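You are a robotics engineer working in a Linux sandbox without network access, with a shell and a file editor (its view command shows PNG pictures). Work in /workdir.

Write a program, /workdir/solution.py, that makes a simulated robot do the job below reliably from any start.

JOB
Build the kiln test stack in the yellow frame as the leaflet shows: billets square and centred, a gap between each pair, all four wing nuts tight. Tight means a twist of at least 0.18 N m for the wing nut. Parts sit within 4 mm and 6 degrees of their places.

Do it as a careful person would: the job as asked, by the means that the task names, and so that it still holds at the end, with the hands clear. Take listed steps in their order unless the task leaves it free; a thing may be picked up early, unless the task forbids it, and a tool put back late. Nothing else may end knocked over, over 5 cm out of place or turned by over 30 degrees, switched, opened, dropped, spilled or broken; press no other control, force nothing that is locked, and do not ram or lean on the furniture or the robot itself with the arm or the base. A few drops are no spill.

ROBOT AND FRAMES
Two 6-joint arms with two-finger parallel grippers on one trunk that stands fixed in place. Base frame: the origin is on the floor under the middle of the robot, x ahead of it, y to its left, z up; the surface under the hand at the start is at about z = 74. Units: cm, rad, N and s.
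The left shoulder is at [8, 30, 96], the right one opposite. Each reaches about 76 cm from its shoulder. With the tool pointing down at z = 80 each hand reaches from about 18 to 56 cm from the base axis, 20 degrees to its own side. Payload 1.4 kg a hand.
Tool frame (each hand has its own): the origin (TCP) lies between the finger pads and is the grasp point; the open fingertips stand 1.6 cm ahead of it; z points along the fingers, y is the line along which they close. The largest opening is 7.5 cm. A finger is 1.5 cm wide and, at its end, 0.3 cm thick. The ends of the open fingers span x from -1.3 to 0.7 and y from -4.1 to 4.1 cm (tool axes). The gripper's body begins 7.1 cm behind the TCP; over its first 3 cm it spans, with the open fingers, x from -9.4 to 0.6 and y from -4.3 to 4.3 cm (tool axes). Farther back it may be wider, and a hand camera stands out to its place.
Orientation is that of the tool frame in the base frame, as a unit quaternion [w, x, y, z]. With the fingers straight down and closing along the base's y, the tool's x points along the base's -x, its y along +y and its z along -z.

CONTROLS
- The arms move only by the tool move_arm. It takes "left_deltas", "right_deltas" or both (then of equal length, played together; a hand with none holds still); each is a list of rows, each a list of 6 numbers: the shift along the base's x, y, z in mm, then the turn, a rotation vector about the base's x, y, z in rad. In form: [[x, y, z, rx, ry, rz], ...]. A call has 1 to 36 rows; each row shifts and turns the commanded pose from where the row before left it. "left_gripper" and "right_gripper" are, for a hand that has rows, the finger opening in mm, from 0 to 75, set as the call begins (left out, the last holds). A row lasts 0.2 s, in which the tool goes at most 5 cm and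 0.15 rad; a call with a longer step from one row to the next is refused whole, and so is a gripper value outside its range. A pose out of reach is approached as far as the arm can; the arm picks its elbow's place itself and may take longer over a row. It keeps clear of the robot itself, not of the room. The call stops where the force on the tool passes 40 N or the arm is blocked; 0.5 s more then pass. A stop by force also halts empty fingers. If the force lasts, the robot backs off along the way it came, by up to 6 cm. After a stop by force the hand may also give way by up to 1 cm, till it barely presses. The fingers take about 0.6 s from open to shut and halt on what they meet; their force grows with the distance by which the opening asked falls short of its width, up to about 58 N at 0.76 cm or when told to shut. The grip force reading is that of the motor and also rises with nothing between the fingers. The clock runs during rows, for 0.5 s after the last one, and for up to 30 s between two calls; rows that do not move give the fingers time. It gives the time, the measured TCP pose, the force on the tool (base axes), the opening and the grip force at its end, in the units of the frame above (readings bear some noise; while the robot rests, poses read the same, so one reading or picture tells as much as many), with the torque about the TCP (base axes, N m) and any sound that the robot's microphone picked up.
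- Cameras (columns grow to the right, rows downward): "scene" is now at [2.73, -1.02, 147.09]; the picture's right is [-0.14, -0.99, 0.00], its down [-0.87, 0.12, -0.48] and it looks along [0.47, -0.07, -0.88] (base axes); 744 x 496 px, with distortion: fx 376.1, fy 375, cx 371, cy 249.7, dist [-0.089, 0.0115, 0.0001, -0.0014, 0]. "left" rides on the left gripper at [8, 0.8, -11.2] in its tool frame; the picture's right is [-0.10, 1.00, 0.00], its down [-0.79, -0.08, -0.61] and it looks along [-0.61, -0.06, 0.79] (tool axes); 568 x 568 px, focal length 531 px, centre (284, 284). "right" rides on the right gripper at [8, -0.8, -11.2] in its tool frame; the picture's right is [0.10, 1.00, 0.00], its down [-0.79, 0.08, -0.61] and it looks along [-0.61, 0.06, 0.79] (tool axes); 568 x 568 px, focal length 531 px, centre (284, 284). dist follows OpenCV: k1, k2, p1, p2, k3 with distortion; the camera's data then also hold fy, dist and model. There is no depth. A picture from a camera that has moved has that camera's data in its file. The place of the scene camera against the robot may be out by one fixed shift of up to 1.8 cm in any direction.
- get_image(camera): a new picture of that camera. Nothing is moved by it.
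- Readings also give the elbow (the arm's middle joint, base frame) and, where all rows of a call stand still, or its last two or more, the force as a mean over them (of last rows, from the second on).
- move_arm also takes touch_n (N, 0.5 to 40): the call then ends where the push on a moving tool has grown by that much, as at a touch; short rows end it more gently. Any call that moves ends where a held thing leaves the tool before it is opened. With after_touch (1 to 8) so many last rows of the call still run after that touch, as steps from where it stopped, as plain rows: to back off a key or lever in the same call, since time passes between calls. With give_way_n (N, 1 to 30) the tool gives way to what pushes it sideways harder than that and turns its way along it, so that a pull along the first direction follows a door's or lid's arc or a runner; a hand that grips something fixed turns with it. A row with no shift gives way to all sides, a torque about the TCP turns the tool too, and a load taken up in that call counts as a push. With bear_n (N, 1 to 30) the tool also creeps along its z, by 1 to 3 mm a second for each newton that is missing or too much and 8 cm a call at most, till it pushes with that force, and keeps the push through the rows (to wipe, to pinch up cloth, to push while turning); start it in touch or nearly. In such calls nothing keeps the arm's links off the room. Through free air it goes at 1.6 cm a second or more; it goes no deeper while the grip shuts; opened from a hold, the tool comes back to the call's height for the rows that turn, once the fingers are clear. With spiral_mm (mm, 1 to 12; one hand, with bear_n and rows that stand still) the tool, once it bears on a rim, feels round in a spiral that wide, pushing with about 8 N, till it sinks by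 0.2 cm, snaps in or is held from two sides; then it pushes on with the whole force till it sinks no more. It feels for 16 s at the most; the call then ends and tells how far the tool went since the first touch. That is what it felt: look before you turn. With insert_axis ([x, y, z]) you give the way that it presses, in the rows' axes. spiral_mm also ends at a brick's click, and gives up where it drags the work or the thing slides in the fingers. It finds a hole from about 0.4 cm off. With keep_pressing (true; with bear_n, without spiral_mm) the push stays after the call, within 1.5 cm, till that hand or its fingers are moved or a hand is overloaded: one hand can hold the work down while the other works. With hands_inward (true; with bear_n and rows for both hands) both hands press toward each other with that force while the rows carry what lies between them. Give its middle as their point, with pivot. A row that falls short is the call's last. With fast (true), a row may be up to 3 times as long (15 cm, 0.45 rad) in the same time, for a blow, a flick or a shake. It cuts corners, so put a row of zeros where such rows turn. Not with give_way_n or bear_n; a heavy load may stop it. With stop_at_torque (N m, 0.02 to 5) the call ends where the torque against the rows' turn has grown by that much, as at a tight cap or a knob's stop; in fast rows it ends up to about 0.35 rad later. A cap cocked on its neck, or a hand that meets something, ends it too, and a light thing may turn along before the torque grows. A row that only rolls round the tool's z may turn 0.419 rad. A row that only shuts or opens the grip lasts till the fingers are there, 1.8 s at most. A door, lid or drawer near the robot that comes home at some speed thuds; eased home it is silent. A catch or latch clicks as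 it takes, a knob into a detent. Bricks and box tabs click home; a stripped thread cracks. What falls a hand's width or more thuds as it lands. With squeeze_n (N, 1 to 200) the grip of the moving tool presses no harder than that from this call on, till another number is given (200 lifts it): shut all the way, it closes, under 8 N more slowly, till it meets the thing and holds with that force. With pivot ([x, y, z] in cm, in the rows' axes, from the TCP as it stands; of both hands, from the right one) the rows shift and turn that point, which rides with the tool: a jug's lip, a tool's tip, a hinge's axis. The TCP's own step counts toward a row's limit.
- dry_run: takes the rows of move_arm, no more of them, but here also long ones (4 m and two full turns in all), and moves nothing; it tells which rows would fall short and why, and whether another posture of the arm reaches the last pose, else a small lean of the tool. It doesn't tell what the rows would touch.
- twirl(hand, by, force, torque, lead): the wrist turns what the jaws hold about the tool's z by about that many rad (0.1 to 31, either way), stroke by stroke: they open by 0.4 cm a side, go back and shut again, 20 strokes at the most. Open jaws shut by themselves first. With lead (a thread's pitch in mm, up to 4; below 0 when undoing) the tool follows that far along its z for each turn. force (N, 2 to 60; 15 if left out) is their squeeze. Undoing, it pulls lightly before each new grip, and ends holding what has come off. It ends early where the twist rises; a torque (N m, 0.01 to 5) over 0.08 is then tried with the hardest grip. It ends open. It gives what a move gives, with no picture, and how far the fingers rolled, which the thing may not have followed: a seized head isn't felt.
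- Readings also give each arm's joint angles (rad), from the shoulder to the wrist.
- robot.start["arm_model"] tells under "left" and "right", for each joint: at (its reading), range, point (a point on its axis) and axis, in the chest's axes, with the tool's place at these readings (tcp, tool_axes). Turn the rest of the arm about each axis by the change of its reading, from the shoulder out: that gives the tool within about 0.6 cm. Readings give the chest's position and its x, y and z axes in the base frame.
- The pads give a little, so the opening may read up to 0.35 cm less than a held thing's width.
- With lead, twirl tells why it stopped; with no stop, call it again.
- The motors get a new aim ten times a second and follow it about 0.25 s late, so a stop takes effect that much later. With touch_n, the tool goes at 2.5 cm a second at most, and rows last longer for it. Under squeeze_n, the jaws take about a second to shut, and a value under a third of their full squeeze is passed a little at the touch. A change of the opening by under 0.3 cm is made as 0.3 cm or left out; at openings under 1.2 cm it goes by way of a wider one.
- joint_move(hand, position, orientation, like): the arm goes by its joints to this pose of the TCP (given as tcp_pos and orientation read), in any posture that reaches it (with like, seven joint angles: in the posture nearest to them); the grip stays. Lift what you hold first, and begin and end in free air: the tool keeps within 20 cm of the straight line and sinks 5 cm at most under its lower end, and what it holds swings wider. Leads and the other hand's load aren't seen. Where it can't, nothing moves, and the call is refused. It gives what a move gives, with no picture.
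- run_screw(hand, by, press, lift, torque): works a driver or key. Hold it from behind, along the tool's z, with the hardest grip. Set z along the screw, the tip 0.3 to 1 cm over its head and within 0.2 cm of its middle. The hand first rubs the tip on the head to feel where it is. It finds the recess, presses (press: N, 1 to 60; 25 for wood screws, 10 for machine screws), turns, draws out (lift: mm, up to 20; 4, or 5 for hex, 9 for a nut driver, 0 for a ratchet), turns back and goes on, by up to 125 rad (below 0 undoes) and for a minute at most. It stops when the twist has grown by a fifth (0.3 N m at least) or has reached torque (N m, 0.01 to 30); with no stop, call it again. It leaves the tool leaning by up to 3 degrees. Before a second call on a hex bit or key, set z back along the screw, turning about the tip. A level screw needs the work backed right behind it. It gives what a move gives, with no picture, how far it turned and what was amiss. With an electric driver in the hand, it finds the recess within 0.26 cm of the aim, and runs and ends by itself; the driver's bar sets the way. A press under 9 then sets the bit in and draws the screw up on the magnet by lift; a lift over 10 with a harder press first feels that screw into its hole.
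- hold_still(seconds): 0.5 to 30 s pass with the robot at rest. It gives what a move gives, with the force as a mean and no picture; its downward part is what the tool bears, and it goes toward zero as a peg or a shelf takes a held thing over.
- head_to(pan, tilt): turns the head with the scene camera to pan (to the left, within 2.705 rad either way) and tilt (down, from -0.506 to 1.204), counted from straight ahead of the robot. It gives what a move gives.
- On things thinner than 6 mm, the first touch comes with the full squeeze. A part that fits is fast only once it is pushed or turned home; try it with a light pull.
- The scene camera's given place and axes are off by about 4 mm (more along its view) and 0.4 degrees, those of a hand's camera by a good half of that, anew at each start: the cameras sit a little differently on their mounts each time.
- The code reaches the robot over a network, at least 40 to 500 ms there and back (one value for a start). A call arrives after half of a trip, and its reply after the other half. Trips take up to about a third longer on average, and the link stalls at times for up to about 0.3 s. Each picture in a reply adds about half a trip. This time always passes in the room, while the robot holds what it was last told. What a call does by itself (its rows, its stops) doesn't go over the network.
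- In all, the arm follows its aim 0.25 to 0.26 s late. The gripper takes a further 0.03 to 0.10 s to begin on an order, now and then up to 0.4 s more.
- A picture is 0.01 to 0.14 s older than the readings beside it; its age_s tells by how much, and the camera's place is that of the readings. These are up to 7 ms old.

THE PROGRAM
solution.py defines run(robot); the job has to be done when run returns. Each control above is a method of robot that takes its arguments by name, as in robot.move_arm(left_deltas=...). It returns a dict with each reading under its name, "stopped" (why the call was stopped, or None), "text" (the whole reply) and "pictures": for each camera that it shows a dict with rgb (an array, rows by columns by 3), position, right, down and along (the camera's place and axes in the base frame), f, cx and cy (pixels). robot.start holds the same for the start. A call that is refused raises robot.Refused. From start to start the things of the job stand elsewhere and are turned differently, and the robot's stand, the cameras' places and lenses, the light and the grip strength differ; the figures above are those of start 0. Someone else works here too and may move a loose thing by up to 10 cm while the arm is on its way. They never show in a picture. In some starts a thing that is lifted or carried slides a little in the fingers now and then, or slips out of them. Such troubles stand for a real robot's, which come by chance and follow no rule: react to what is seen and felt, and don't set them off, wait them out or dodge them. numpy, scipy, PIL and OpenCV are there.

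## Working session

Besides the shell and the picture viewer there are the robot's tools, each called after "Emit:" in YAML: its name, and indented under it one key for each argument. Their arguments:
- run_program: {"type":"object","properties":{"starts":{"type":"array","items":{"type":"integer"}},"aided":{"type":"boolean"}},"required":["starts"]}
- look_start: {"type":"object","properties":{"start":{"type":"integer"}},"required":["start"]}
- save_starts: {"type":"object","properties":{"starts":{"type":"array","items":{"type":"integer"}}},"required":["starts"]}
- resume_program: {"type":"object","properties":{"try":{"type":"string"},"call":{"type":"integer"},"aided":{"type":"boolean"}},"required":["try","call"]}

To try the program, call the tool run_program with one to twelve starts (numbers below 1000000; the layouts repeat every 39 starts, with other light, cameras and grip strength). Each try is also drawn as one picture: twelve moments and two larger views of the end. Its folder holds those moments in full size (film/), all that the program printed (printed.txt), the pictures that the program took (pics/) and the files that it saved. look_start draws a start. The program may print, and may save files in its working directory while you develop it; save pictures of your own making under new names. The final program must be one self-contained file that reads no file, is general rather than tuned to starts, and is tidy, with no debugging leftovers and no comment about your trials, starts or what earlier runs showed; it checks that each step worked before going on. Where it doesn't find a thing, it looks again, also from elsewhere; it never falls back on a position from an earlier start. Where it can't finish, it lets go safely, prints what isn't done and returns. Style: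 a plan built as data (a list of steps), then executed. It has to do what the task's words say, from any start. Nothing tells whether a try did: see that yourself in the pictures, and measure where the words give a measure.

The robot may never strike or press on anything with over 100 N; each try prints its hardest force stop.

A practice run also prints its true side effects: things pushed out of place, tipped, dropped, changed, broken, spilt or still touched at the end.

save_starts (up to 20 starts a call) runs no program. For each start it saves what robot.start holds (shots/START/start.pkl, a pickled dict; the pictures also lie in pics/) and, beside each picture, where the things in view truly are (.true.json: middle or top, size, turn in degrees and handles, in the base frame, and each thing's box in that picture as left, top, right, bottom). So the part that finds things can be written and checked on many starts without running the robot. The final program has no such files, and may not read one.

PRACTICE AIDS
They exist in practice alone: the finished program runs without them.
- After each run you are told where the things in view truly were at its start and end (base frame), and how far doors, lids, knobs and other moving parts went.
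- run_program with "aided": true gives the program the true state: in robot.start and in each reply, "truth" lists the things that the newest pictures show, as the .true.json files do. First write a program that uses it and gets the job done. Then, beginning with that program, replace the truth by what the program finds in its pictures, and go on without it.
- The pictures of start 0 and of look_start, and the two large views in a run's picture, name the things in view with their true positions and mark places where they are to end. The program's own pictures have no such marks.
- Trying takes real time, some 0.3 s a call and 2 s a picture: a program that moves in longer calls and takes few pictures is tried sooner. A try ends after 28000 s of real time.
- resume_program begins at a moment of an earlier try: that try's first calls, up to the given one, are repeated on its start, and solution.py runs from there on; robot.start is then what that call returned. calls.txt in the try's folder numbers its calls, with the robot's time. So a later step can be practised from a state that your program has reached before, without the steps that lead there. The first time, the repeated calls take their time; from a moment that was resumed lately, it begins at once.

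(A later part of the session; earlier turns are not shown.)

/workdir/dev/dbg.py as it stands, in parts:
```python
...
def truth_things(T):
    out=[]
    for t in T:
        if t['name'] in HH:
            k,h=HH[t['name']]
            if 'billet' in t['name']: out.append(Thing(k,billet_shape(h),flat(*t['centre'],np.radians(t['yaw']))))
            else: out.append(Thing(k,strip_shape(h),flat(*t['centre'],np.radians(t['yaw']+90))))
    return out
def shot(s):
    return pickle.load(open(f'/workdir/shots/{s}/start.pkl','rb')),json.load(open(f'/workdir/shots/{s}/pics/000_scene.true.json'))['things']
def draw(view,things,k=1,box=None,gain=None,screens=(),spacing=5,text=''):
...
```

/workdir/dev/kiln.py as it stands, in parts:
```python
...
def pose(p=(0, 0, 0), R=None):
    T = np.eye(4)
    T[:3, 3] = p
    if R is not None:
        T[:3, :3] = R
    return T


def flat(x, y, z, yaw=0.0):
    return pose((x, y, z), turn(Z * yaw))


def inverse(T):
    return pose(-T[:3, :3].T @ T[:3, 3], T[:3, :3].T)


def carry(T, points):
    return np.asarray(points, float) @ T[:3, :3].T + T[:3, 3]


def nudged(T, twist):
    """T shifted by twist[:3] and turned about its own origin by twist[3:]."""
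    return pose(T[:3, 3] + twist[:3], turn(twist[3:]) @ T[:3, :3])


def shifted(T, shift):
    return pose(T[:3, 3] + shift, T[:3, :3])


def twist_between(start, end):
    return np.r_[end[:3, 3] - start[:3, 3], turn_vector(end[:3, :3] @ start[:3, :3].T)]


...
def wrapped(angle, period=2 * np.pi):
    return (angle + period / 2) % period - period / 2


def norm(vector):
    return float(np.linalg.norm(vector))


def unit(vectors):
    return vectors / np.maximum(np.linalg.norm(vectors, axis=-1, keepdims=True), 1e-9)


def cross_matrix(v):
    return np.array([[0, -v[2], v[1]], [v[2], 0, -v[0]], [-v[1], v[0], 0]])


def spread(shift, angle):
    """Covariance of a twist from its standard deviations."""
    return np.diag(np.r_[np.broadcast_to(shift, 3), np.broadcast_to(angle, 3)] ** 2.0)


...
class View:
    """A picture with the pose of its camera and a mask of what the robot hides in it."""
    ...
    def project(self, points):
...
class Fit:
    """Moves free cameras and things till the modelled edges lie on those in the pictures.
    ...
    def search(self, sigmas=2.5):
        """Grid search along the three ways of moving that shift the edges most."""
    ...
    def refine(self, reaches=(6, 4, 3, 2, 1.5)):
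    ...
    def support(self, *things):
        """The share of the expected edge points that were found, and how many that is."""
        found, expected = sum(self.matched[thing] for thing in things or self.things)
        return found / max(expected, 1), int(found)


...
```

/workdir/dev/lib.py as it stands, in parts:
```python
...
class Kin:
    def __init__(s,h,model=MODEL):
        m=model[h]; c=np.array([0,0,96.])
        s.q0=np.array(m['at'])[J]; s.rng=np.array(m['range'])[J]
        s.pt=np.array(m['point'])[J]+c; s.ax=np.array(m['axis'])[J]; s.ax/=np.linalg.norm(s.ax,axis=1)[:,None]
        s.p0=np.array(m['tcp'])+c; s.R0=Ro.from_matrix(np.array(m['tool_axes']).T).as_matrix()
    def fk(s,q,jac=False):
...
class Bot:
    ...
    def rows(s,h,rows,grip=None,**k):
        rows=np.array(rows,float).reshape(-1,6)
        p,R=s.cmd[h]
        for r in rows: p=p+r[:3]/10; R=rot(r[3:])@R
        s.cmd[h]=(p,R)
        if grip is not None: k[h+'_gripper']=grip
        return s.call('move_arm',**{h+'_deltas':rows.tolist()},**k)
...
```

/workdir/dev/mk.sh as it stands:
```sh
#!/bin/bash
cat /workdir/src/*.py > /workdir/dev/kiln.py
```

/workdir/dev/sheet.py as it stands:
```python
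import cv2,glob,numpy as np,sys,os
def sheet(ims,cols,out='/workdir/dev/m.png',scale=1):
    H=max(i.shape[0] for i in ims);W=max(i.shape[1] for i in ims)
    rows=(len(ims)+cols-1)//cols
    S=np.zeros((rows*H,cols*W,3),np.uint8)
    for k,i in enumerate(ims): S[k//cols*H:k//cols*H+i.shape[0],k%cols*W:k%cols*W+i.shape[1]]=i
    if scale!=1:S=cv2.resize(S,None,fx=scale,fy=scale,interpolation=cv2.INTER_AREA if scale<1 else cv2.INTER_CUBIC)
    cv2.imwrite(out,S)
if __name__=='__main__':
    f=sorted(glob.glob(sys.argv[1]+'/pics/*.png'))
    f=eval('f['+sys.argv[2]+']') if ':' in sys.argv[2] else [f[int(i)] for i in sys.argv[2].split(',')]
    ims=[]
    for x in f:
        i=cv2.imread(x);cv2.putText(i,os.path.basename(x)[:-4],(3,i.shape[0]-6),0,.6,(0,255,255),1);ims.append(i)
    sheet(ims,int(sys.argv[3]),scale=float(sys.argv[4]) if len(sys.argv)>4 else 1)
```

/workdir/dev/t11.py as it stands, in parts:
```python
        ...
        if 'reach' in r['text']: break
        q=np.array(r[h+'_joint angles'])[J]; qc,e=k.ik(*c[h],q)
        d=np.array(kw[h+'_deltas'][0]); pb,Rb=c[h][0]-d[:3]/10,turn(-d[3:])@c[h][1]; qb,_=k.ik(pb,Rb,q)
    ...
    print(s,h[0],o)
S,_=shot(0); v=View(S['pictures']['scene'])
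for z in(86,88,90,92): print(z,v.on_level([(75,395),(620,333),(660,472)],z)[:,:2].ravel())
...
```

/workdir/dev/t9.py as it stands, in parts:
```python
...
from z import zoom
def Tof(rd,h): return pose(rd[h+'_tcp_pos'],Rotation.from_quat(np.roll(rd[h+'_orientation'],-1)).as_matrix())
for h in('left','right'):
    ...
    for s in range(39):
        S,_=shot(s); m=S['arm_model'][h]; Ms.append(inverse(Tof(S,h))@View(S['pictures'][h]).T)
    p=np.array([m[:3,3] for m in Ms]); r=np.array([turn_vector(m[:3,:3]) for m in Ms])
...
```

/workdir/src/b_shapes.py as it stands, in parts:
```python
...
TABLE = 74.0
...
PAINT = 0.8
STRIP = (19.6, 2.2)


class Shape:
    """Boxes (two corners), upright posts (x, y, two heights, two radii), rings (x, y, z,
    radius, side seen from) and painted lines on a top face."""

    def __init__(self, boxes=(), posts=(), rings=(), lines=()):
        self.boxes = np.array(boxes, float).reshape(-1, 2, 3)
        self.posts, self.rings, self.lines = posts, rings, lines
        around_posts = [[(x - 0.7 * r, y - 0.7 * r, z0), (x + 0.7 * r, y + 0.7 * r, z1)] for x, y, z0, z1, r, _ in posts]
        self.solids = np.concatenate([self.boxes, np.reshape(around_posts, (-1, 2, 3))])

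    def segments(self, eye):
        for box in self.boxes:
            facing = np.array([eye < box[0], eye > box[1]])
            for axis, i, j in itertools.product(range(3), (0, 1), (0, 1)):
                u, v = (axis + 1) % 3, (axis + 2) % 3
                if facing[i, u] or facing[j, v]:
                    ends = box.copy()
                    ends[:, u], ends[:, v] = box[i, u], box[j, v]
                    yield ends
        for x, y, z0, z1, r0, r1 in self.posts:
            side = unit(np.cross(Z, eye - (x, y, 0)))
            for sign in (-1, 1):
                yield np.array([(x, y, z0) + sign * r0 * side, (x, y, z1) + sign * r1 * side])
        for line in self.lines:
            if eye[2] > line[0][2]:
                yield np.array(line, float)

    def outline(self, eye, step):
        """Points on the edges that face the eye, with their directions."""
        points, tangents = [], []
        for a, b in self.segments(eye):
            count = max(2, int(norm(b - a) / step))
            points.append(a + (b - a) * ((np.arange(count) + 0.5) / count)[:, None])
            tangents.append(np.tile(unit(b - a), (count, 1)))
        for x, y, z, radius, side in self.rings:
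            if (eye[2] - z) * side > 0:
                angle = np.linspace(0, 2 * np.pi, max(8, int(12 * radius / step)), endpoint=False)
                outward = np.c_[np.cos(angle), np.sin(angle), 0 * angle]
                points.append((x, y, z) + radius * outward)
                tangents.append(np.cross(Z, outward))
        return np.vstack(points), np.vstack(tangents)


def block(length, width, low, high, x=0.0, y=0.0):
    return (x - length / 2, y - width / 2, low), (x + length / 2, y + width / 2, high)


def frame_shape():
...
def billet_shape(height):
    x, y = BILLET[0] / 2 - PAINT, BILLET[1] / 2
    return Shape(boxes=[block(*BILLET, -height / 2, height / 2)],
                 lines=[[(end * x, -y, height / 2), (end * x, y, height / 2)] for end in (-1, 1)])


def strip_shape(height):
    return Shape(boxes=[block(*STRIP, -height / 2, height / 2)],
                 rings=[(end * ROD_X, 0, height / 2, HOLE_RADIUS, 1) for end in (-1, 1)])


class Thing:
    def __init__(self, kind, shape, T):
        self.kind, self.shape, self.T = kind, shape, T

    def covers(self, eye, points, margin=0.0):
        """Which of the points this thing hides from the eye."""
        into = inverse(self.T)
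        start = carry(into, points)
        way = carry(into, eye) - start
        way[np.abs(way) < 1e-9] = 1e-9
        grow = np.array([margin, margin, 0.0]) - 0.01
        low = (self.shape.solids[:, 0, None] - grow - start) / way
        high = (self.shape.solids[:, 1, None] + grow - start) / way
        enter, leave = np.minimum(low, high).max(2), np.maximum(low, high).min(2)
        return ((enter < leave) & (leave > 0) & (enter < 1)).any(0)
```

View /workdir/dev/m.png

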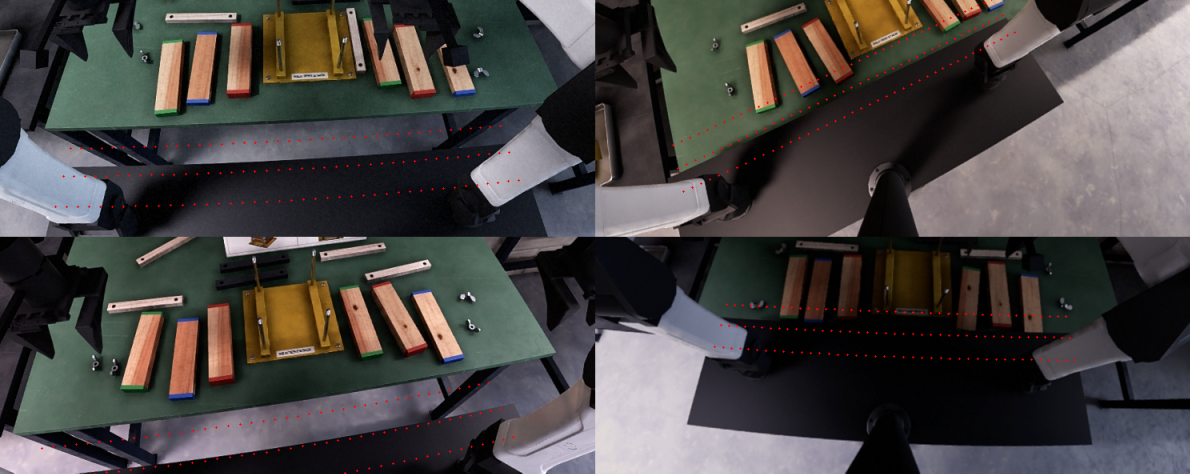

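```bash
cd /workdir/src; python3 - <<'E'
s=open('b_shapes.py').read()
s=s.replace('''STRIP = (19.6, 2.2)
''','''STRIP = (19.6, 2.2)
HEIGHT = {"red": 3.0, "green": 2.4, "blue": 1.8, "sticker": 1.6, "bar": 1.8}
HUB = (0.85, 0.69, 1.1)             # radius below, radius above, height
BORE = 0.4
WING = [(0.82, 0.2), (1.65, 0.65), (2.0, 1.35), (1.95, 1.95), (1.7, 2.2), (1.3, 2.1), (0.69, 1.1)]
WING_HALF = 0.16
''')
s=s.replace('''    radius, side seen from) and painted lines on a top face."""

    def __init__(self, boxes=(), posts=(), rings=(), lines=()):''','''    radius, side seen from), painted lines on a top face and wings (outlines in x and z)."""

    def __init__(self, boxes=(), posts=(), rings=(), lines=(), wings=(), cores=()):''')
s=s.replace('''        self.posts, self.rings, self.lines = posts, rings, lines
''','''        self.posts, self.rings, self.lines, self.wings = posts, rings, lines, wings
''')
s=s.replace('''np.reshape(around_posts, (-1, 2, 3))])''','''np.reshape([*around_posts, *cores], (-1, 2, 3))])''')
s=s.replace('''                yield np.array(line, float)
''','''                yield np.array(line, float)
        for wing in self.wings:
            middle = np.mean(wing, 0)
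            for a, b in zip(wing, wing[1:]):
                outward = np.cross(b - a, Y)
                rim_shows = (outward @ (eye - a)) * (outward @ (a - middle)) > 0
                for y in (-WING_HALF, WING_HALF):
                    if rim_shows or (eye[1] - y) * y > 0:
                        yield np.array([a + y * Y, b + y * Y])
''')
s=s.replace('''class Thing:
    def __init__(self, kind, shape, T):
        self.kind, self.shape, self.T = kind, shape, T
''','''def nut_shape():
    low, high, height = HUB
    return Shape(posts=[(0, 0, 0, height, low, high)],
                 rings=[(0, 0, 0, low, 0), (0, 0, height, high, 0), (0, 0, 0, BORE, -1), (0, 0, height, BORE, 1)],
                 wings=[np.array([(side * r, 0, z) for r, z in WING]) for side in (-1, 1)],
                 cores=[block(0.9, 1.8 * WING_HALF, 0.8, 2.0, x=side * 1.4) for side in (-1, 1)])


class Fingertips:
    """The outline of both fingers' ends in the tool frame, as a hand camera sees it."""

    solids = np.zeros((0, 2, 3))
    CORNERS = np.array([(0.57, 0.01, 1.48), (0.65, 0.26, 1.49), (-0.47, 0.01, 1.47),
                        (-1.73, 0.0, 0.05), (0.64, 0.71, -0.95), (-3.94, 0.15, -2.42)])

    def __init__(self, opening):
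        self.opening = opening

    def outline(self, eye, step):
        points, tangents = [], []
        for side, (i, j, count) in itertools.product((-1, 1), ((0, 1, 4), (0, 2, 7), (2, 3, 10), (1, 4, 16), (3, 5, 8))):
            a, b = (self.CORNERS[[i, j]] + Y * self.opening / 2) * (1, side, 1)
            points.append(a + (b - a) * ((np.arange(count) + 0.5) / count)[:, None])
            tangents.append(np.tile(unit(b - a), (count, 1)))
        return np.vstack(points), np.vstack(tangents)


SHAPES = {"frame": frame_shape(), "nut": nut_shape(),
          **{kind: billet_shape(HEIGHT[kind]) for kind in ("red", "green", "blue")},
          **{kind: strip_shape(HEIGHT[kind]) for kind in ("sticker", "bar")}}


class Thing:
    """A part, or something in the way. A long part's x runs along it, from its middle.
    A nut's origin is the middle of its underside, and its x runs along the wings."""

    def __init__(self, kind, T, shape=None):
        self.kind, self.T, self.shape = kind, T, shape or SHAPES[kind]
        self.placed = False

    def distance(self, points):
        """Distance of the points from this thing, below 0 inside it."""
        local = carry(inverse(self.T), points)
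        nearest = np.inf
        for low, high in self.shape.solids:
            outside = np.abs(local - (low + high) / 2) - (high - low) / 2
            inside = np.minimum(outside.max(-1), 0)
            nearest = np.minimum(nearest, np.sqrt((np.maximum(outside, 0) ** 2).sum(-1)) + inside)
        return nearest
''')
s=s.replace("            if (eye[2] - z) * side > 0:","            if (eye[2] - z) * side >= 0:")
open('b_shapes.py','w').write(s)
E
cat > e_arm.py <<'E'
# ---------------------------------------------------------------- the arms

JOINTS = [0, 1, 3, 4, 5, 6]
FRICTION = np.array([4, 12, 12, 6, 7, 5]) * 1e-3      # how far each moving joint trails its aim
TIP = np.array([0.1, 0.0, 1.5])                        # middle of the fingers' ends, tool frame
STRAIGHT_ELBOW = 0.5

# What calibration finds out about an arm, with the spread expected beforehand.
ERRORS = {"offset": [0.035] * 6, "sag": [0.015] * 4, "play": [0.001],
          "base": [1.0, 1.0, 0.4, 0.01, 0.01, 0.012], "mount": [0.2, 0.15, 0.22, 0.004, 0.004, 0.004]}
ERROR_AT = dict(zip(ERRORS, np.split(np.arange(23), np.cumsum([len(v) for v in ERRORS.values()])[:-1])))
PLAY = 0.0027


def hand_spheres(opening):
    """Spheres (x, y, z, radius) that cover the hand, in the tool frame."""
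    spheres = []
    finger = ((1.35, -0.35, 0.15), (0.7, -0.9, 0.2), (0.0, -1.5, 0.27), (-1.0, -2.4, 0.38), (-2.0, -3.3, 0.5),
              (-3.2, -5.0, 0.7), (-4.6, -8.7, 0.9), (-6.2, -8.4, 1.15))
    for side, (z, front, radius) in itertools.product((-1, 1), finger):
        back = 0.7 - radius
        for x in np.linspace(front, back, int((back - front) / (0.6 + 1.2 * radius)) + 2):
            spheres.append((x, side * (opening / 2 + radius + 0.03 * (1.5 - z)), z, radius))
    spheres += [(x, y, -7.9, 1.2) for x in np.linspace(-8.5, -0.4, 5) for y in np.linspace(-3.6, 3.6, 5)]
    spheres += [(-4.8, 0, z, 3.2) for z in (-10.5, -13.5, -16.5)] + [(-8.5, 0, -10, 2.0), (-8.5, 0, -16.5, 3.6)]
    spheres += [(x, 0, -11.6, 0.9) for x in np.arange(-1.0, 6.0, 1.2)] + [(7.6, y, -12, 1.9) for y in (-0.5, 0.5)]
    return np.array(spheres)


def hand_outlines(opening):
    """Corner points of the convex pieces of the hand that its own camera sees."""
    pieces = [[(0.65, 0, 1.5), (0.65, 0.27, 1.5), (-0.47, 0, 1.5), (-1.73, 0, 0.05), (0.65, 0.72, -0.95)],
              [(-1.73, 0, 0.05), (0.65, 0.72, -0.95), (-3.94, 0.15, -2.42), (-7, 0.25, -4), (0.8, 2.3, -5.9),
               (0.9, 2.35, -6.6), (0.7, 2.35, -8), (0.7, 0.4, -8), (-7, 0.3, -8)]]
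    outlines = [(np.array(piece) + Y * opening / 2) * (1, side, 1) for piece in pieces for side in (-1, 1)]
    rack = [(x, y - opening / 2, z) for x in (-1, 0.8) for y in (-2.3, 3.7) for z in (-6.35, -8)]
    rail = [(x, y, z) for x in (-1, 0.8) for y in (-4.6, 4.6) for z in (-7.35, -9)]
    return outlines + [np.array(rack), np.array(rail)]


class Arm:
    """One arm: its kinematics, what is known of their errors, and its moves."""

    def __init__(self, robot, side):
        self.robot, self.side, self.sign = robot, side, 1 if side == "left" else -1
        start = robot.start
        model = start["arm_model"][side]
        chest = pose(start["chest position"], Rotation.from_matrix(np.array(start["chest axes"]).T).as_matrix())
        self.zero = np.array(model["at"])[JOINTS]
        self.limits = np.array(model["range"])[JOINTS] + (0.05, -0.05)
        self.limits[2, 0] = STRAIGHT_ELBOW
        self.points = carry(chest, np.array(model["point"])[JOINTS])
        self.axes = unit(np.array(model["axis"])[JOINTS] @ chest[:3, :3].T)
        self.home = chest @ pose(model["tcp"], Rotation.from_matrix(np.array(model["tool_axes"]).T).as_matrix())
        self.screws = np.zeros((6, 4, 4))
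        for screw, axis, point in zip(self.screws, self.axes, self.points):
            screw[:3, :3], screw[:3, 3] = cross_matrix(axis), np.cross(point, axis)
        self.errors = np.zeros(23)
        self.doubt = np.diag(np.concatenate(list(ERRORS.values())) ** 2)
        self.slack, self.play = np.zeros(6), 0.0
        self.held, self.grip = None, None
        self.q = None
        self.read(start)
        self.mount = inverse(self.nominal(self.q)) @ View(start["pictures"][side]).T

    # ---- kinematics

    def links(self, Q):
        angle = (np.asarray(Q) - self.zero)[..., None, None]
        steps = np.eye(4) + np.sin(angle) * self.screws + (1 - np.cos(angle)) * (self.screws @ self.screws)
        for i in range(1, 6):
            steps[..., i, :, :] = steps[..., i - 1, :, :] @ steps[..., i, :, :]
        return steps

    def nominal(self, Q):
        return self.links(Q)[..., 5, :, :] @ self.home

    def skeleton(self, Q):
        """The tool pose, and a point and the axis of each joint."""
        links = self.links(Q)
        points = np.einsum("...ijk,ik->...ij", links[..., :3, :3], self.points) + links[..., :3, 3]
        return links[..., 5, :, :] @ self.home, points, np.einsum("...ijk,ik->...ij", links[..., :3, :3], self.axes)

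    def jacobian(self, Q):
        T, points, axes = self.skeleton(Q)
        return np.concatenate([np.cross(axes, T[..., None, :3, 3] - points), axes], -1).swapaxes(-1, -2)

    def tool(self, Q=None, errors=None):
        """The true tool pose at these motor angles, by the calibration."""
        Q = self.q if Q is None else Q
        errors = self.errors if errors is None else errors
        T, points, axes = self.skeleton(Q)
        weight = T[..., :3, :] @ (-4.4, 0, -11, 1)
        load = (np.cross(weight[..., None, :] - points, -Z) * axes).sum(-1) / 30
        sag = np.r_[0, errors[ERROR_AT["sag"]], 0] * load
        play = np.r_[self.play * (PLAY + errors[ERROR_AT["play"]]), np.zeros(5)]
        about = pose(self.points[0])
        base = nudged(about, errors[ERROR_AT["base"]]) @ inverse(about)
        return base @ self.nominal(Q + errors[ERROR_AT["offset"]] + sag - play)

    def camera(self, errors=None):
        errors = self.errors if errors is None else errors
        return self.tool(errors=errors) @ nudged(self.mount, errors[ERROR_AT["mount"]])

    def solve(self, targets, seed=None):
        """Motor angles for true tool poses, and which of them are within reach."""
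        targets = np.asarray(targets)
        wanted = targets.reshape(-1, 4, 4)
        if seed is None:
            wrist = wanted[:, :3, :] @ (-4.4, 0, -17, 1) - self.points[0]
            bearing = np.arctan2(wrist[:, 1], wrist[:, 0])
            heading = np.arctan2(-wanted[:, 0, 1], wanted[:, 1, 1])
            Q = np.tile([0, 0.5, 1.4, 1.1, np.pi / 2, 0], (len(wanted), 1))
            Q[:, 0] = -self.sign * bearing
            Q[:, 5] = np.clip(self.sign * wrapped(heading - bearing), -2, 2)
        else:
            Q = np.broadcast_to(seed, (len(wanted), 6)).copy()
        scale = np.array([1, 1, 1, 20, 20, 20])
        miss, busy = np.zeros(len(Q)), np.arange(len(Q))
        for _ in range(25):
            T = self.tool(Q[busy])
            turns = Rotation.from_matrix(wanted[busy, :3, :3] @ T[:, :3, :3].swapaxes(1, 2)).as_rotvec()
            error = np.c_[wanted[busy, :3, 3] - T[:, :3, 3], turns] * scale
            miss[busy] = np.linalg.norm(error, axis=1)
            going = miss[busy] > 0.002
            busy, error = busy[going], error[going]
            if not len(busy):
                break
            J = self.jacobian(Q[busy]) * scale[:, None]
            step = np.linalg.solve(J.swapaxes(1, 2) @ J + 0.3 * np.eye(6), J.swapaxes(1, 2) @ error[..., None])[..., 0]
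            step /= np.maximum(np.abs(step).max(1, keepdims=True) / 0.4, 1)
            Q[busy] = np.clip(Q[busy] + step, *self.limits.T)
        return Q.reshape(*targets.shape[:-2], 6), (miss < 0.03).reshape(targets.shape[:-2])

    def spheres(self, Q, opening):
        """Middles and radii of spheres that cover the hand and the arm."""
        local = hand_spheres(opening)
        T, (_, points, _) = self.tool(Q), self.skeleton(Q)
        hand = local[:, :3] @ T[..., :3, :3].swapaxes(-1, -2) + T[..., None, :3, 3]
        share = np.linspace(0, 1, 6)[:, None]
        forearm = points[..., 2:3, :] * (1 - share) + points[..., 3:4, :] * share
        return np.concatenate([hand, forearm], -2), np.r_[local[:, 3], np.full(6, 4.5)]

    # ---- calibration

    def camera_jacobian(self):
        here = self.camera()
        return np.array([twist_between(here, self.camera(self.errors + 1e-4 * d)) for d in np.eye(23)]).T / 1e-4

    def learn(self, jacobian, prior, twist, covariance):
        """Kalman update from a fit that turned a prior into this twist and covariance."""
        gain = self.doubt @ jacobian.T @ np.linalg.inv(prior)
        self.errors = self.errors + gain @ twist
        self.doubt = self.doubt - gain @ (prior - covariance) @ gain.T

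    def look(self):
        view = View(self.robot.get_image(camera=self.side)["pictures"][self.side])
        view.T = self.camera()
        self.mask(view)
        return view

    def mask(self, view, margin=3):
        view.hidden[:] = 0
        for corners in hand_outlines(self.opening):
            pixels = view.project(carry(self.tool(), corners))
            cv2.fillConvexPoly(view.hidden, cv2.convexHull(np.rint(pixels).astype(np.int32)), 1)
        view.hidden = cv2.dilate(view.hidden, np.ones((2 * margin + 1,) * 2, np.uint8))
        view.edge_maps.clear()

    def find_fingertips(self, view):
        """Learns how the camera sits on the hand from where it shows the fingertips."""
        at = ERROR_AT["mount"]
        view.hidden[:] = 0
        view.edge_maps.clear()
        view.T = before = nudged(self.mount, self.errors[at])
        prior = self.doubt[np.ix_(at, at)] + spread(0.03, 0.001)
        fit = Fit([view], [Thing("fingers", pose(), Fingertips(self.opening))], {view: prior}).search(3).refine()
        found = fit.support()[0] > 0.8
        if found:
            self.learn(np.eye(23)[at], prior, twist_between(before, view.T), fit.covariance)
        view.T = self.camera()
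        self.mask(view)
        return found

    # ---- moving

    def read(self, reply):
        """Takes the joint angles from a reply, sharpened by its finer tool position."""
        w, x, y, z = reply[self.side + "_orientation"]
        tool = pose(reply[self.side + "_tcp_pos"], Rotation.from_quat([x, y, z, w]).as_matrix())
        q = np.array(reply[self.side + "_joint angles"])[JOINTS]
        scale = np.array([1 / 0.008] * 3 + [1 / 0.0007] * 3)
        rows = np.vstack([self.jacobian(q) * scale[:, None], np.eye(6) / 0.0005])
        q = q + np.linalg.lstsq(rows, np.r_[twist_between(self.nominal(q), tool) * scale, np.zeros(6)], rcond=None)[0]
        if self.q is not None:
            self.play = float(np.clip(self.play + (q[0] - self.q[0]) / PLAY, -1, 1))
        self.q, self.reply = q, reply
        self.opening = reply[self.side + "_width"]
        self.force = np.array(reply[self.side + "_force"])

    def send(self, aims, opening=None, **options):
        """Plays motor aims as rows of the commanded tool pose. Tells whether all of them ran."""
        poses = self.nominal(np.vstack([self.q + self.slack, aims]))
        rows = []
        for a, b in zip(poses, poses[1:]):
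            twist = twist_between(a, b)
            parts = int(max(norm(twist[:3]) / 4.8, norm(twist[3:]) / 0.145)) + 1
            rows += [(twist * (10, 10, 10, 1, 1, 1) / parts).tolist()] * parts
        if opening is not None:
            options[self.side + "_gripper"] = float(np.clip(10 * opening, 0, 75))
        for i in range(0, len(rows), 36):
            reply = self.robot.move_arm(**{self.side + "_deltas": rows[i:i + 36]}, **options)
            self.read(reply)
            if reply["stopped"] or "out of reach" in reply["text"]:
                return False
        return True

    def follow(self, path, touching=False, **options):
        """Follows motor angles, each joint's aim leading by what friction holds it back.

        In touch with something, the lead that the push takes is kept in mind too."""
        path = np.atleast_2d(path)
        start, slack, aims = self.q, self.slack, []
        way, since = np.zeros(6), start.copy()
        for q in path:
            moving = np.abs(q - since) > 0.0008
            way = np.where(moving, np.sign(q - since), way)
            if not aims and len(path) > 1:
                first = np.sign(path[:4][-1] - start) * (np.abs(path[:4][-1] - start) > 0.002)
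                aims.append(start + np.where(first != 0, 0.8 * first * FRICTION, slack))
            since = np.where(moving, q, since)
            aims.append(q + np.where(way != 0, way * FRICTION, slack))
        done = self.send(aims, **options)
        lead = aims[-1] - self.q
        if not done:
            self.slack = way * FRICTION
        elif touching:
            self.slack = lead
        else:
            followed = (way != 0) & (np.abs(self.q - start) > 0.0015)
            self.slack = np.where(followed, way * FRICTION, np.clip(lead, -FRICTION, FRICTION))
        return done

    def glide(self, corners, speed=4.0, **options):
        """Goes through motor angles in straight joint moves, easing out and in."""
        corners = np.vstack([self.q, corners])
        path = []
        for a, b in zip(corners, corners[1:]):
            T = self.nominal(a + (b - a) * np.linspace(0, 1, 5)[:, None])
            twists = np.array([twist_between(u, v) for u, v in zip(T, T[1:])])
            length = max(np.linalg.norm(twists[:, :3], axis=1).sum(), 30 * np.linalg.norm(twists[:, 3:], axis=1).sum())
            path.append(a + (b - a) * eased(length, speed)[:, None])
        return self.follow(np.vstack(path), **options)

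    def line(self, target, speed=1.5, **options):
        """Moves the tool straight to a true pose, as far as that is within reach."""
        here = self.tool()
        twist = twist_between(here, target)
        shares = eased(max(norm(twist[:3]), 25 * norm(twist[3:])), speed)
        path, reached = self.solve([nudged(here, twist * share) for share in shares], self.q)
        path = path[np.logical_and.accumulate(reached)]
        return bool(len(path)) and self.follow(path, **options) and bool(reached.all())

    def settle(self, target, within=0.08, tries=6, at=TIP):
        """Creeps till a point of the tool is where the target pose has it."""
        for attempt in range(tries + 1):
            here = self.tool()
            miss = norm(carry(here, at) - carry(target, at)) + 4 * norm(twist_between(here, target)[3:])
            if miss < within or attempt == tries:
                break
            self.follow(self.solve(target, self.q)[0])
        return miss

    def set_fingers(self, opening, squeeze=200, wait=3):
        self.send(np.tile(self.q + self.slack, (wait, 1)), opening, squeeze_n=squeeze)

    def hold(self, thing):
        self.held, self.grip = thing, inverse(self.tool()) @ thing.T


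def eased(length, speed):
    """Shares of a way, row by row, that start and end slowly."""
    count = int(1.5 * length / speed) + (3 if length > 0.5 else 1)
    share = np.arange(1, count + 1) / count
    return share * share * (3 - 2 * share)


E
cat > f_room.py <<'E'
# ---------------------------------------------------------------- keeping clear

class Trouble(Exception):
    """A step went wrong in a way that another attempt may mend."""


def obstacle(kind, low, high, T=None):
    return Thing(kind, pose() if T is None else T, Shape(boxes=[(low, high)]))


PLATFORM = obstacle("platform", (-9, -44, 80), (14.2, 44, 89.6))
MAST = obstacle("mast", (-8, -6, 80), (5, 6, 160))


def part_spheres(thing):
    """Spheres that fill a part, in its own frame."""
    if thing.kind == "nut":
        return np.array([(0, 0, 0.7, 0.9), (-1.4, 0, 1.5, 0.7), (1.4, 0, 1.5, 0.7)])
    half = thing.shape.boxes[0, 1]
    radius = half[2]
    across = np.linspace(-1, 1, 3 if half[1] > 2 else 2) * (half[1] - radius)
    return np.array([(x, y, 0, radius) for x in np.linspace(-1, 1, 15) * (half[0] - 0.7 * radius) for y in across])


def clearance(middles, radii, things, table=True):
    """The least gap between each set of spheres and the things."""
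    gap = (middles[..., 2] - radii - TABLE).min(-1) if table else np.full(middles.shape[:-2], 10.0)
    low, high = middles.reshape(-1, 3).min(0) - 8, middles.reshape(-1, 3).max(0) + 8
    for thing in things:
        solids = thing.shape.solids
        corners = carry(thing.T, list(itertools.product(*zip(solids[:, 0].min(0), solids[:, 1].max(0)))))
        if (corners.max(0) > low).all() and (corners.min(0) < high).all():
            reach = radii[:, None] + 3
            near = ((middles > corners.min(0) - reach) & (middles < corners.max(0) + reach)).all(-1)
            gaps = np.full(near.shape, 3.0)
            gaps[near] = thing.distance(middles[near]) - np.broadcast_to(radii, near.shape)[near]
            gap = np.minimum(gap, gaps.min(-1))
    return np.minimum(gap, 3.0)


def arm_clearance(arm, Q, things, opening=None, load=None):
    """The least gap of the arm at each posture; load is a part and its pose in the tool."""
    middles, radii = arm.spheres(Q, arm.opening if opening is None else opening)
    if load:
        part, grip = load
        local, T = part_spheres(part), arm.tool(Q) @ grip
        carried = local[:, :3] @ T[..., :3, :3].swapaxes(-1, -2) + T[..., None, :3, 3]
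        middles, radii = np.concatenate([middles, carried], -2), np.r_[radii, local[:, 3]]
    return clearance(middles, radii, things)


def route(arm, goal, things, margin=1.8, opening=None):
    """Postures through which the arm gets to the goal clear of all things, or None."""
    load = (arm.held, arm.grip) if arm.held else None

    def gaps(Q):
        return arm_clearance(arm, Q, things, opening, load)

    ends = np.array([arm.q, goal])
    end_gaps, end_places = gaps(ends), arm.tool(ends)[:, :3, 3]

    def free(a, b):
        Q = a + (b - a) * np.linspace(0, 1, int(np.abs(b - a).max() / 0.03) + 3)[:, None]
        travel = np.linalg.norm(arm.tool(Q)[:, None, :3, 3] - end_places, axis=2)
        needed = np.minimum(margin, (end_gaps - 0.15 + 0.15 * travel).min(1))
        return all((gaps(Q[i::3]) >= needed[i::3]).all() for i in (1, 2, 0))

    if free(*ends):
        return [goal]
    random = np.random.default_rng(0)
    share = random.uniform(-0.1, 1.1, (500, 1))
    stops = ends[0] + (ends[1] - ends[0]) * np.clip(share + random.normal(0, 0.15, (500, 6)), 0, 1)
    stops += random.normal((0, -0.6, 0, -0.5, 0, 0), (0.6, 0.7, 0.8, 0.7, 0.3, 0.6), (500, 6)) * random.uniform(0.1, 0.7, (500, 1))
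    lifted, reached = arm.solve([shifted(T, Z * up) for T in arm.tool(ends) for up in (3, 6, 10, 14)], np.repeat(ends, 4, 0))
    stops = np.clip(np.vstack([stops, lifted[reached]]), *arm.limits.T)
    T = arm.tool(stops)
    stops = stops[(T[:, 2, 2] < -0.45) & (T[:, 2, 3] < 108) & (gaps(stops) > margin)]

    def length(a, b):
        return np.linalg.norm((a - b) * (1, 1, 0.8, 0.6, 0.5, 0.4), axis=-1)

    stops = stops[np.argsort(length(stops, ends[0]) + length(stops, ends[1]))][:150]
    leaving, arriving = [], []
    for stop in stops:
        leaves, arrives = free(ends[0], stop), free(stop, goal)
        if leaves and arrives:
            return [stop, goal]
        pairs = [(stop, other) for other in arriving[:4]] if leaves else [(other, stop) for other in leaving[:4]] if arrives else []
        for a, b in pairs:
            if free(a, b):
                return [a, b, goal]
        if leaves or arrives:
            (leaving if leaves else arriving).append(stop)
    return None


E
cd ../dev; ./mk.sh; sed -i "s/Thing(k,billet_shape(h),flat(\*t\['centre'\],np.radians(t\['yaw'\])))/Thing(k,flat(*t['centre'],np.radians(t['yaw'])))/; s/Thing(k,strip_shape(h),flat(\*t\['centre'\],np.radians(t\['yaw'\]+90)))/Thing(k,flat(*t['centre'],np.radians(t['yaw']+90)))/" dbg.py
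cat >> dbg.py <<'E'
class Fake:
    def __init__(s,start): s.start=start
E
cat > t12.py <<'E'
from dbg import *
J=JOINTS; ims=[]
for s,F0 in((0,(38,-10)),(4,(33,-5))):
    L=pickle.load(open(f'../runs/008_start{s}/log.pkl','rb')); S,tr=shot(s)
    F=Thing('frame',flat(*F0,74,0)); A={h:Arm(Fake(S),h) for h in('left','right')}; n={h:0 for h in A}; E={h:[] for h in A}
    for nm,k,r,c in L:
        if nm=='move_arm':
            for a in A.values(): a.read(r)
        if nm!='get_image' or k['camera']=='scene': continue
        h=k['camera']; a=A[h]; n[h]+=1
        if n[h]>28: continue
        v=View(r['pictures'][h]); v.T=a.camera(); a.mask(v)
        if n[h]<=3: a.find_fingertips(v)
        Jc=a.camera_jacobian(); P=Jc@a.doubt@Jc.T+spread(.04,.0012); T0=v.T.copy()
        f=Fit([v],[F],{v:P}).search(3).refine(); tw=twist_between(T0,v.T)
        tip=carry(v.T@inverse(T0),a.tool()[:3,3])-a.tool()[:3,3]
        E[h].append((norm(tip)*10,f.support()[0]))
        if f.support()[0]>.7: a.learn(Jc,P,tw,f.covariance)
        if n[h] in(2,26) and s==0: ims.append(draw(v,[F]))
    for h in A: print(s,h,'tcp miss mm',np.array(E[h])[:,0].round(1),'\n   sup',np.array(E[h])[:,1].min(),{k:(A[h].errors[i]*(1 if k in('base','mount') else 57.3)).round(2).tolist() for k,i in ERROR_AT.items()})
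sheet(ims,4,scale=.7)
E
python3 t12.py
```

```text
0 left tcp miss mm [13.8  3.1  0.8  1.   0.8  1.8  0.3  0.3  0.4  0.7  0.3  0.5  0.4  1.   0.2  0.3  0.5  0.4  0.4  0.4  0.9  0.2  0.2  0.4  0.4  0.3  0.3  0.4] 
   sup 0.8354114713216958 {'offset': [-0.12, -0.01, -0.37, -2.91, -0.83, 1.22], 'sag': [0.27, -0.16, 1.03, 1.15], 'play': [-0.05], 'base': [-1.37, 0.31, 0.19, 0.01, -0.01, 0.0], 'mount': [0.35, 0.26, -0.53, 0.0, -0.0, -0.0]}
0 right tcp miss mm [2.7 4.3 0.9 0.6 0.7 0.7 0.6 0.5 0.5 0.4 0.6 0.5 0.5 0.5 0.6 1.  0.3 0.2 0.3 0.7 0.5 0.5 0.5 0.5 0.3 0.3 0.3 0.3] 
   sup 0.8176795580110497 {'offset': [-0.48, 0.1, 0.15, 1.24, -2.39, -0.2], 'sag': [0.16, 0.53, 1.34, 0.94], 'play': [-0.02], 'base': [0.85, -0.28, 0.01, -0.01, -0.01, -0.0], 'mount': [0.13, -0.09, 0.06, -0.0, -0.0, -0.0]}
4 left tcp miss mm [4.3 1.6 1.  1.7 0.8 0.7 0.6 0.9 0.7 0.4 0.3 0.4 1.6 0.1 0.5 0.6 0.2 0.5 0.2 0.4 0.3 0.5 0.4 0.3 0.1 0.3 0.2 0.1] 
   sup 0.7533039647577092 {'offset': [-0.23, -0.18, 0.36, -1.11, -1.13, 1.87], 'sag': [0.13, -0.01, 1.33, 1.05], 'play': [-0.03], 'base': [-0.3, 0.35, 0.16, 0.01, -0.01, 0.0], 'mount': [-0.46, -0.17, 0.09, -0.0, -0.0, -0.0]}
4 right tcp miss mm [4.9 3.7 2.3 1.1 0.7 1.  0.5 0.3 0.3 0.7 0.5 0.4 0.2 0.4 0.6 0.1 0.5 0.7 0.8 0.4 0.5 0.3 0.2 0.3 0.2 0.4 0.3 0.3] 
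   sup 0.760387811634349 {'offset': [-0.4, -0.24, -0.94, -1.09, -1.92, -0.31], 'sag': [0.03, 0.67, 1.31, 0.52], 'play': [-0.0], 'base': [-0.63, -0.33, 0.04, -0.01, 0.0, -0.0], 'mount': [-0.01, 0.08, -0.35, 0.0, 0.0, -0.0]}
```

View /workdir/dev/m.png

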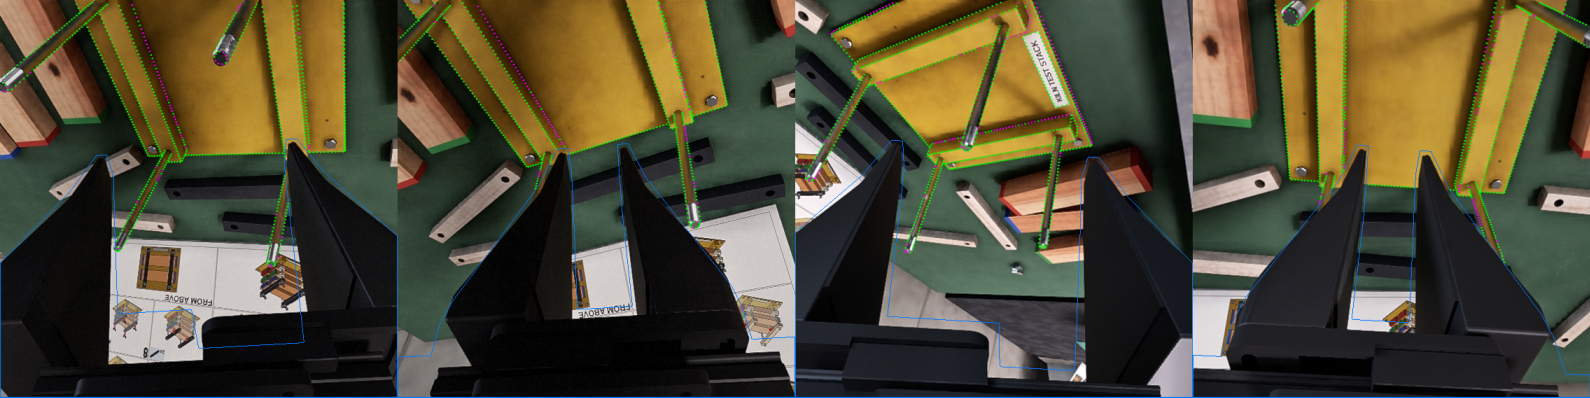

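```bash
cd /workdir; ls; ls src dev runs; wc -l src/*.py; cat dev/mk.sh; cat solution.py; nproc; free -g
```

```text
dev
pics
runs
shots
solution.py
src
start0
dev:
FR.pkl
MM.pkl
V.pkl
__pycache__
a1.py
b0.py
cal0.pkl
cal4.pkl
dbg.py
kiln.py
lib.py
m.png
med_left.png
med_right.png
mk.sh
mont.py
sheet.py
stats.py
t1.py
t10.py
t11.py
t12.py
t2.py
t3.py
t4.py
t5.py
t6.py
t7.py
t8.py
t9.py
z.py

runs:
002_start1
004_start0
005_start0
006_start0
007_start0
008_start0
008_start4

src:
a_geometry.py
b_shapes.py
c_vision.py
d_finding.py
e_arm.py
f_room.py
   82 src/a_geometry.py
  161 src/b_shapes.py
  209 src/c_vision.py
   81 src/d_finding.py
  287 src/e_arm.py
   96 src/f_room.py
  916 total
#!/bin/bash
cat /workdir/src/*.py > /workdir/dev/kiln.py
import sys; sys.path.insert(0,'/workdir/dev')
from lib import *
import os,re
def run(robot):
    b=Bot(robot); s=int(re.search(r'start(\d+)',os.getcwd()).group(1))
    F=pickle.load(open('/workdir/dev/FR.pkl','rb'))[s%39]
    rng=np.random.default_rng(s)
    def park(h):
        sg=1 if h=='left' else -1
        b.go(h,[28,sg*34,98],DOWN,step=45); b.go(h,[24,sg*48,98],Rz(sg*.8)@DOWN,step=45); b.go(h,[8,sg*55,98],Rz(sg*1.5)@DOWN,step=45)
    for h in('left','right'): park(h)
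    b.pic('scene')
    for h in('left','right'):
        sg=1 if h=='left' else -1
        b.go(h,[24,sg*48,98],Rz(sg*.8)@DOWN,step=45); b.go(h,[30,sg*25,98],DOWN,step=45)
        n=0
        while n<22:
            yaw=-sg*rng.uniform(-.6,1.9); t=rng.uniform(-.2,.55); ro=rng.uniform(-.3,.3)
            R=Rz(yaw)@Ry(-t)@Rx(ro)@DOWN
            look=R@np.array([-.42,0,.9]); z=rng.uniform(95,100)
            cam=R@np.array([8,0,-11.2]); aim=np.array([F[0],F[1],78])+np.r_[rng.uniform(-5,5,2),0]
            c=aim+look*(z+cam[2]-78)/look[2]; p=c-cam
            p0,R0=b.cmd[h]; ok=p[0]>20 and c[0]>14; q=b.q(h)
            for a in np.linspace(0.1,1,10):
                q,e=KIN[h].ik(p0+a*(p-p0),rot(rv(R@R0.T)*a)@R0,q,.06); ok&=e<.01
            if not ok: continue
            b.go(h,p,R,step=45,hold=1); b.pic(h); n+=1
        b.go(h,[F[0]-4,F[1]+sg*2,96],DOWN,step=45)
        for w in(75,55,40,22,10,0):
            b.rows(h,np.zeros((4,6)),grip=w); b.rep(h); b.pic(h)
        b.rows(h,np.zeros((3,6)),grip=75)
        park(h)
    if s==0:
        b.go('right',[24,-48,98],Rz(-.8)@DOWN,step=45);b.go('right',[30,-25,98],DOWN,step=45);b.go('right',[36,-2,97],DOWN,grip=0)
        b.go('left',[24,48,98],Rz(.8)@DOWN,step=45);b.go('left',[30,30,98],DOWN,step=45)
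        b.go('left',[36,19,105],Rz(-1.57)@Ry(-1.15)@DOWN); b.pic('left'); b.pic('scene')
        b.go('left',[36,19,112],Rz(-1.57)@Ry(-1.15)@DOWN); b.pic('left')
        b.go('left',[36,12,100],Rz(-1.57)@Ry(-1.15)@DOWN); b.pic('left')
        b.go('left',[36,19,105],Rz(-1.57)@Ry(-1.15)@DOWN)
        b.go('right',[36,-2,97],Rz(-1.)@DOWN,grip=40); b.pic('left')
        b.go('right',[36,-8,97],Rz(1.57)@DOWN,grip=75); b.pic('left')
    b.save()
2
               total        used        free      shared  buff/cache   available
Mem:               3           0           3           0           0           3
Swap:              0           0           0
```

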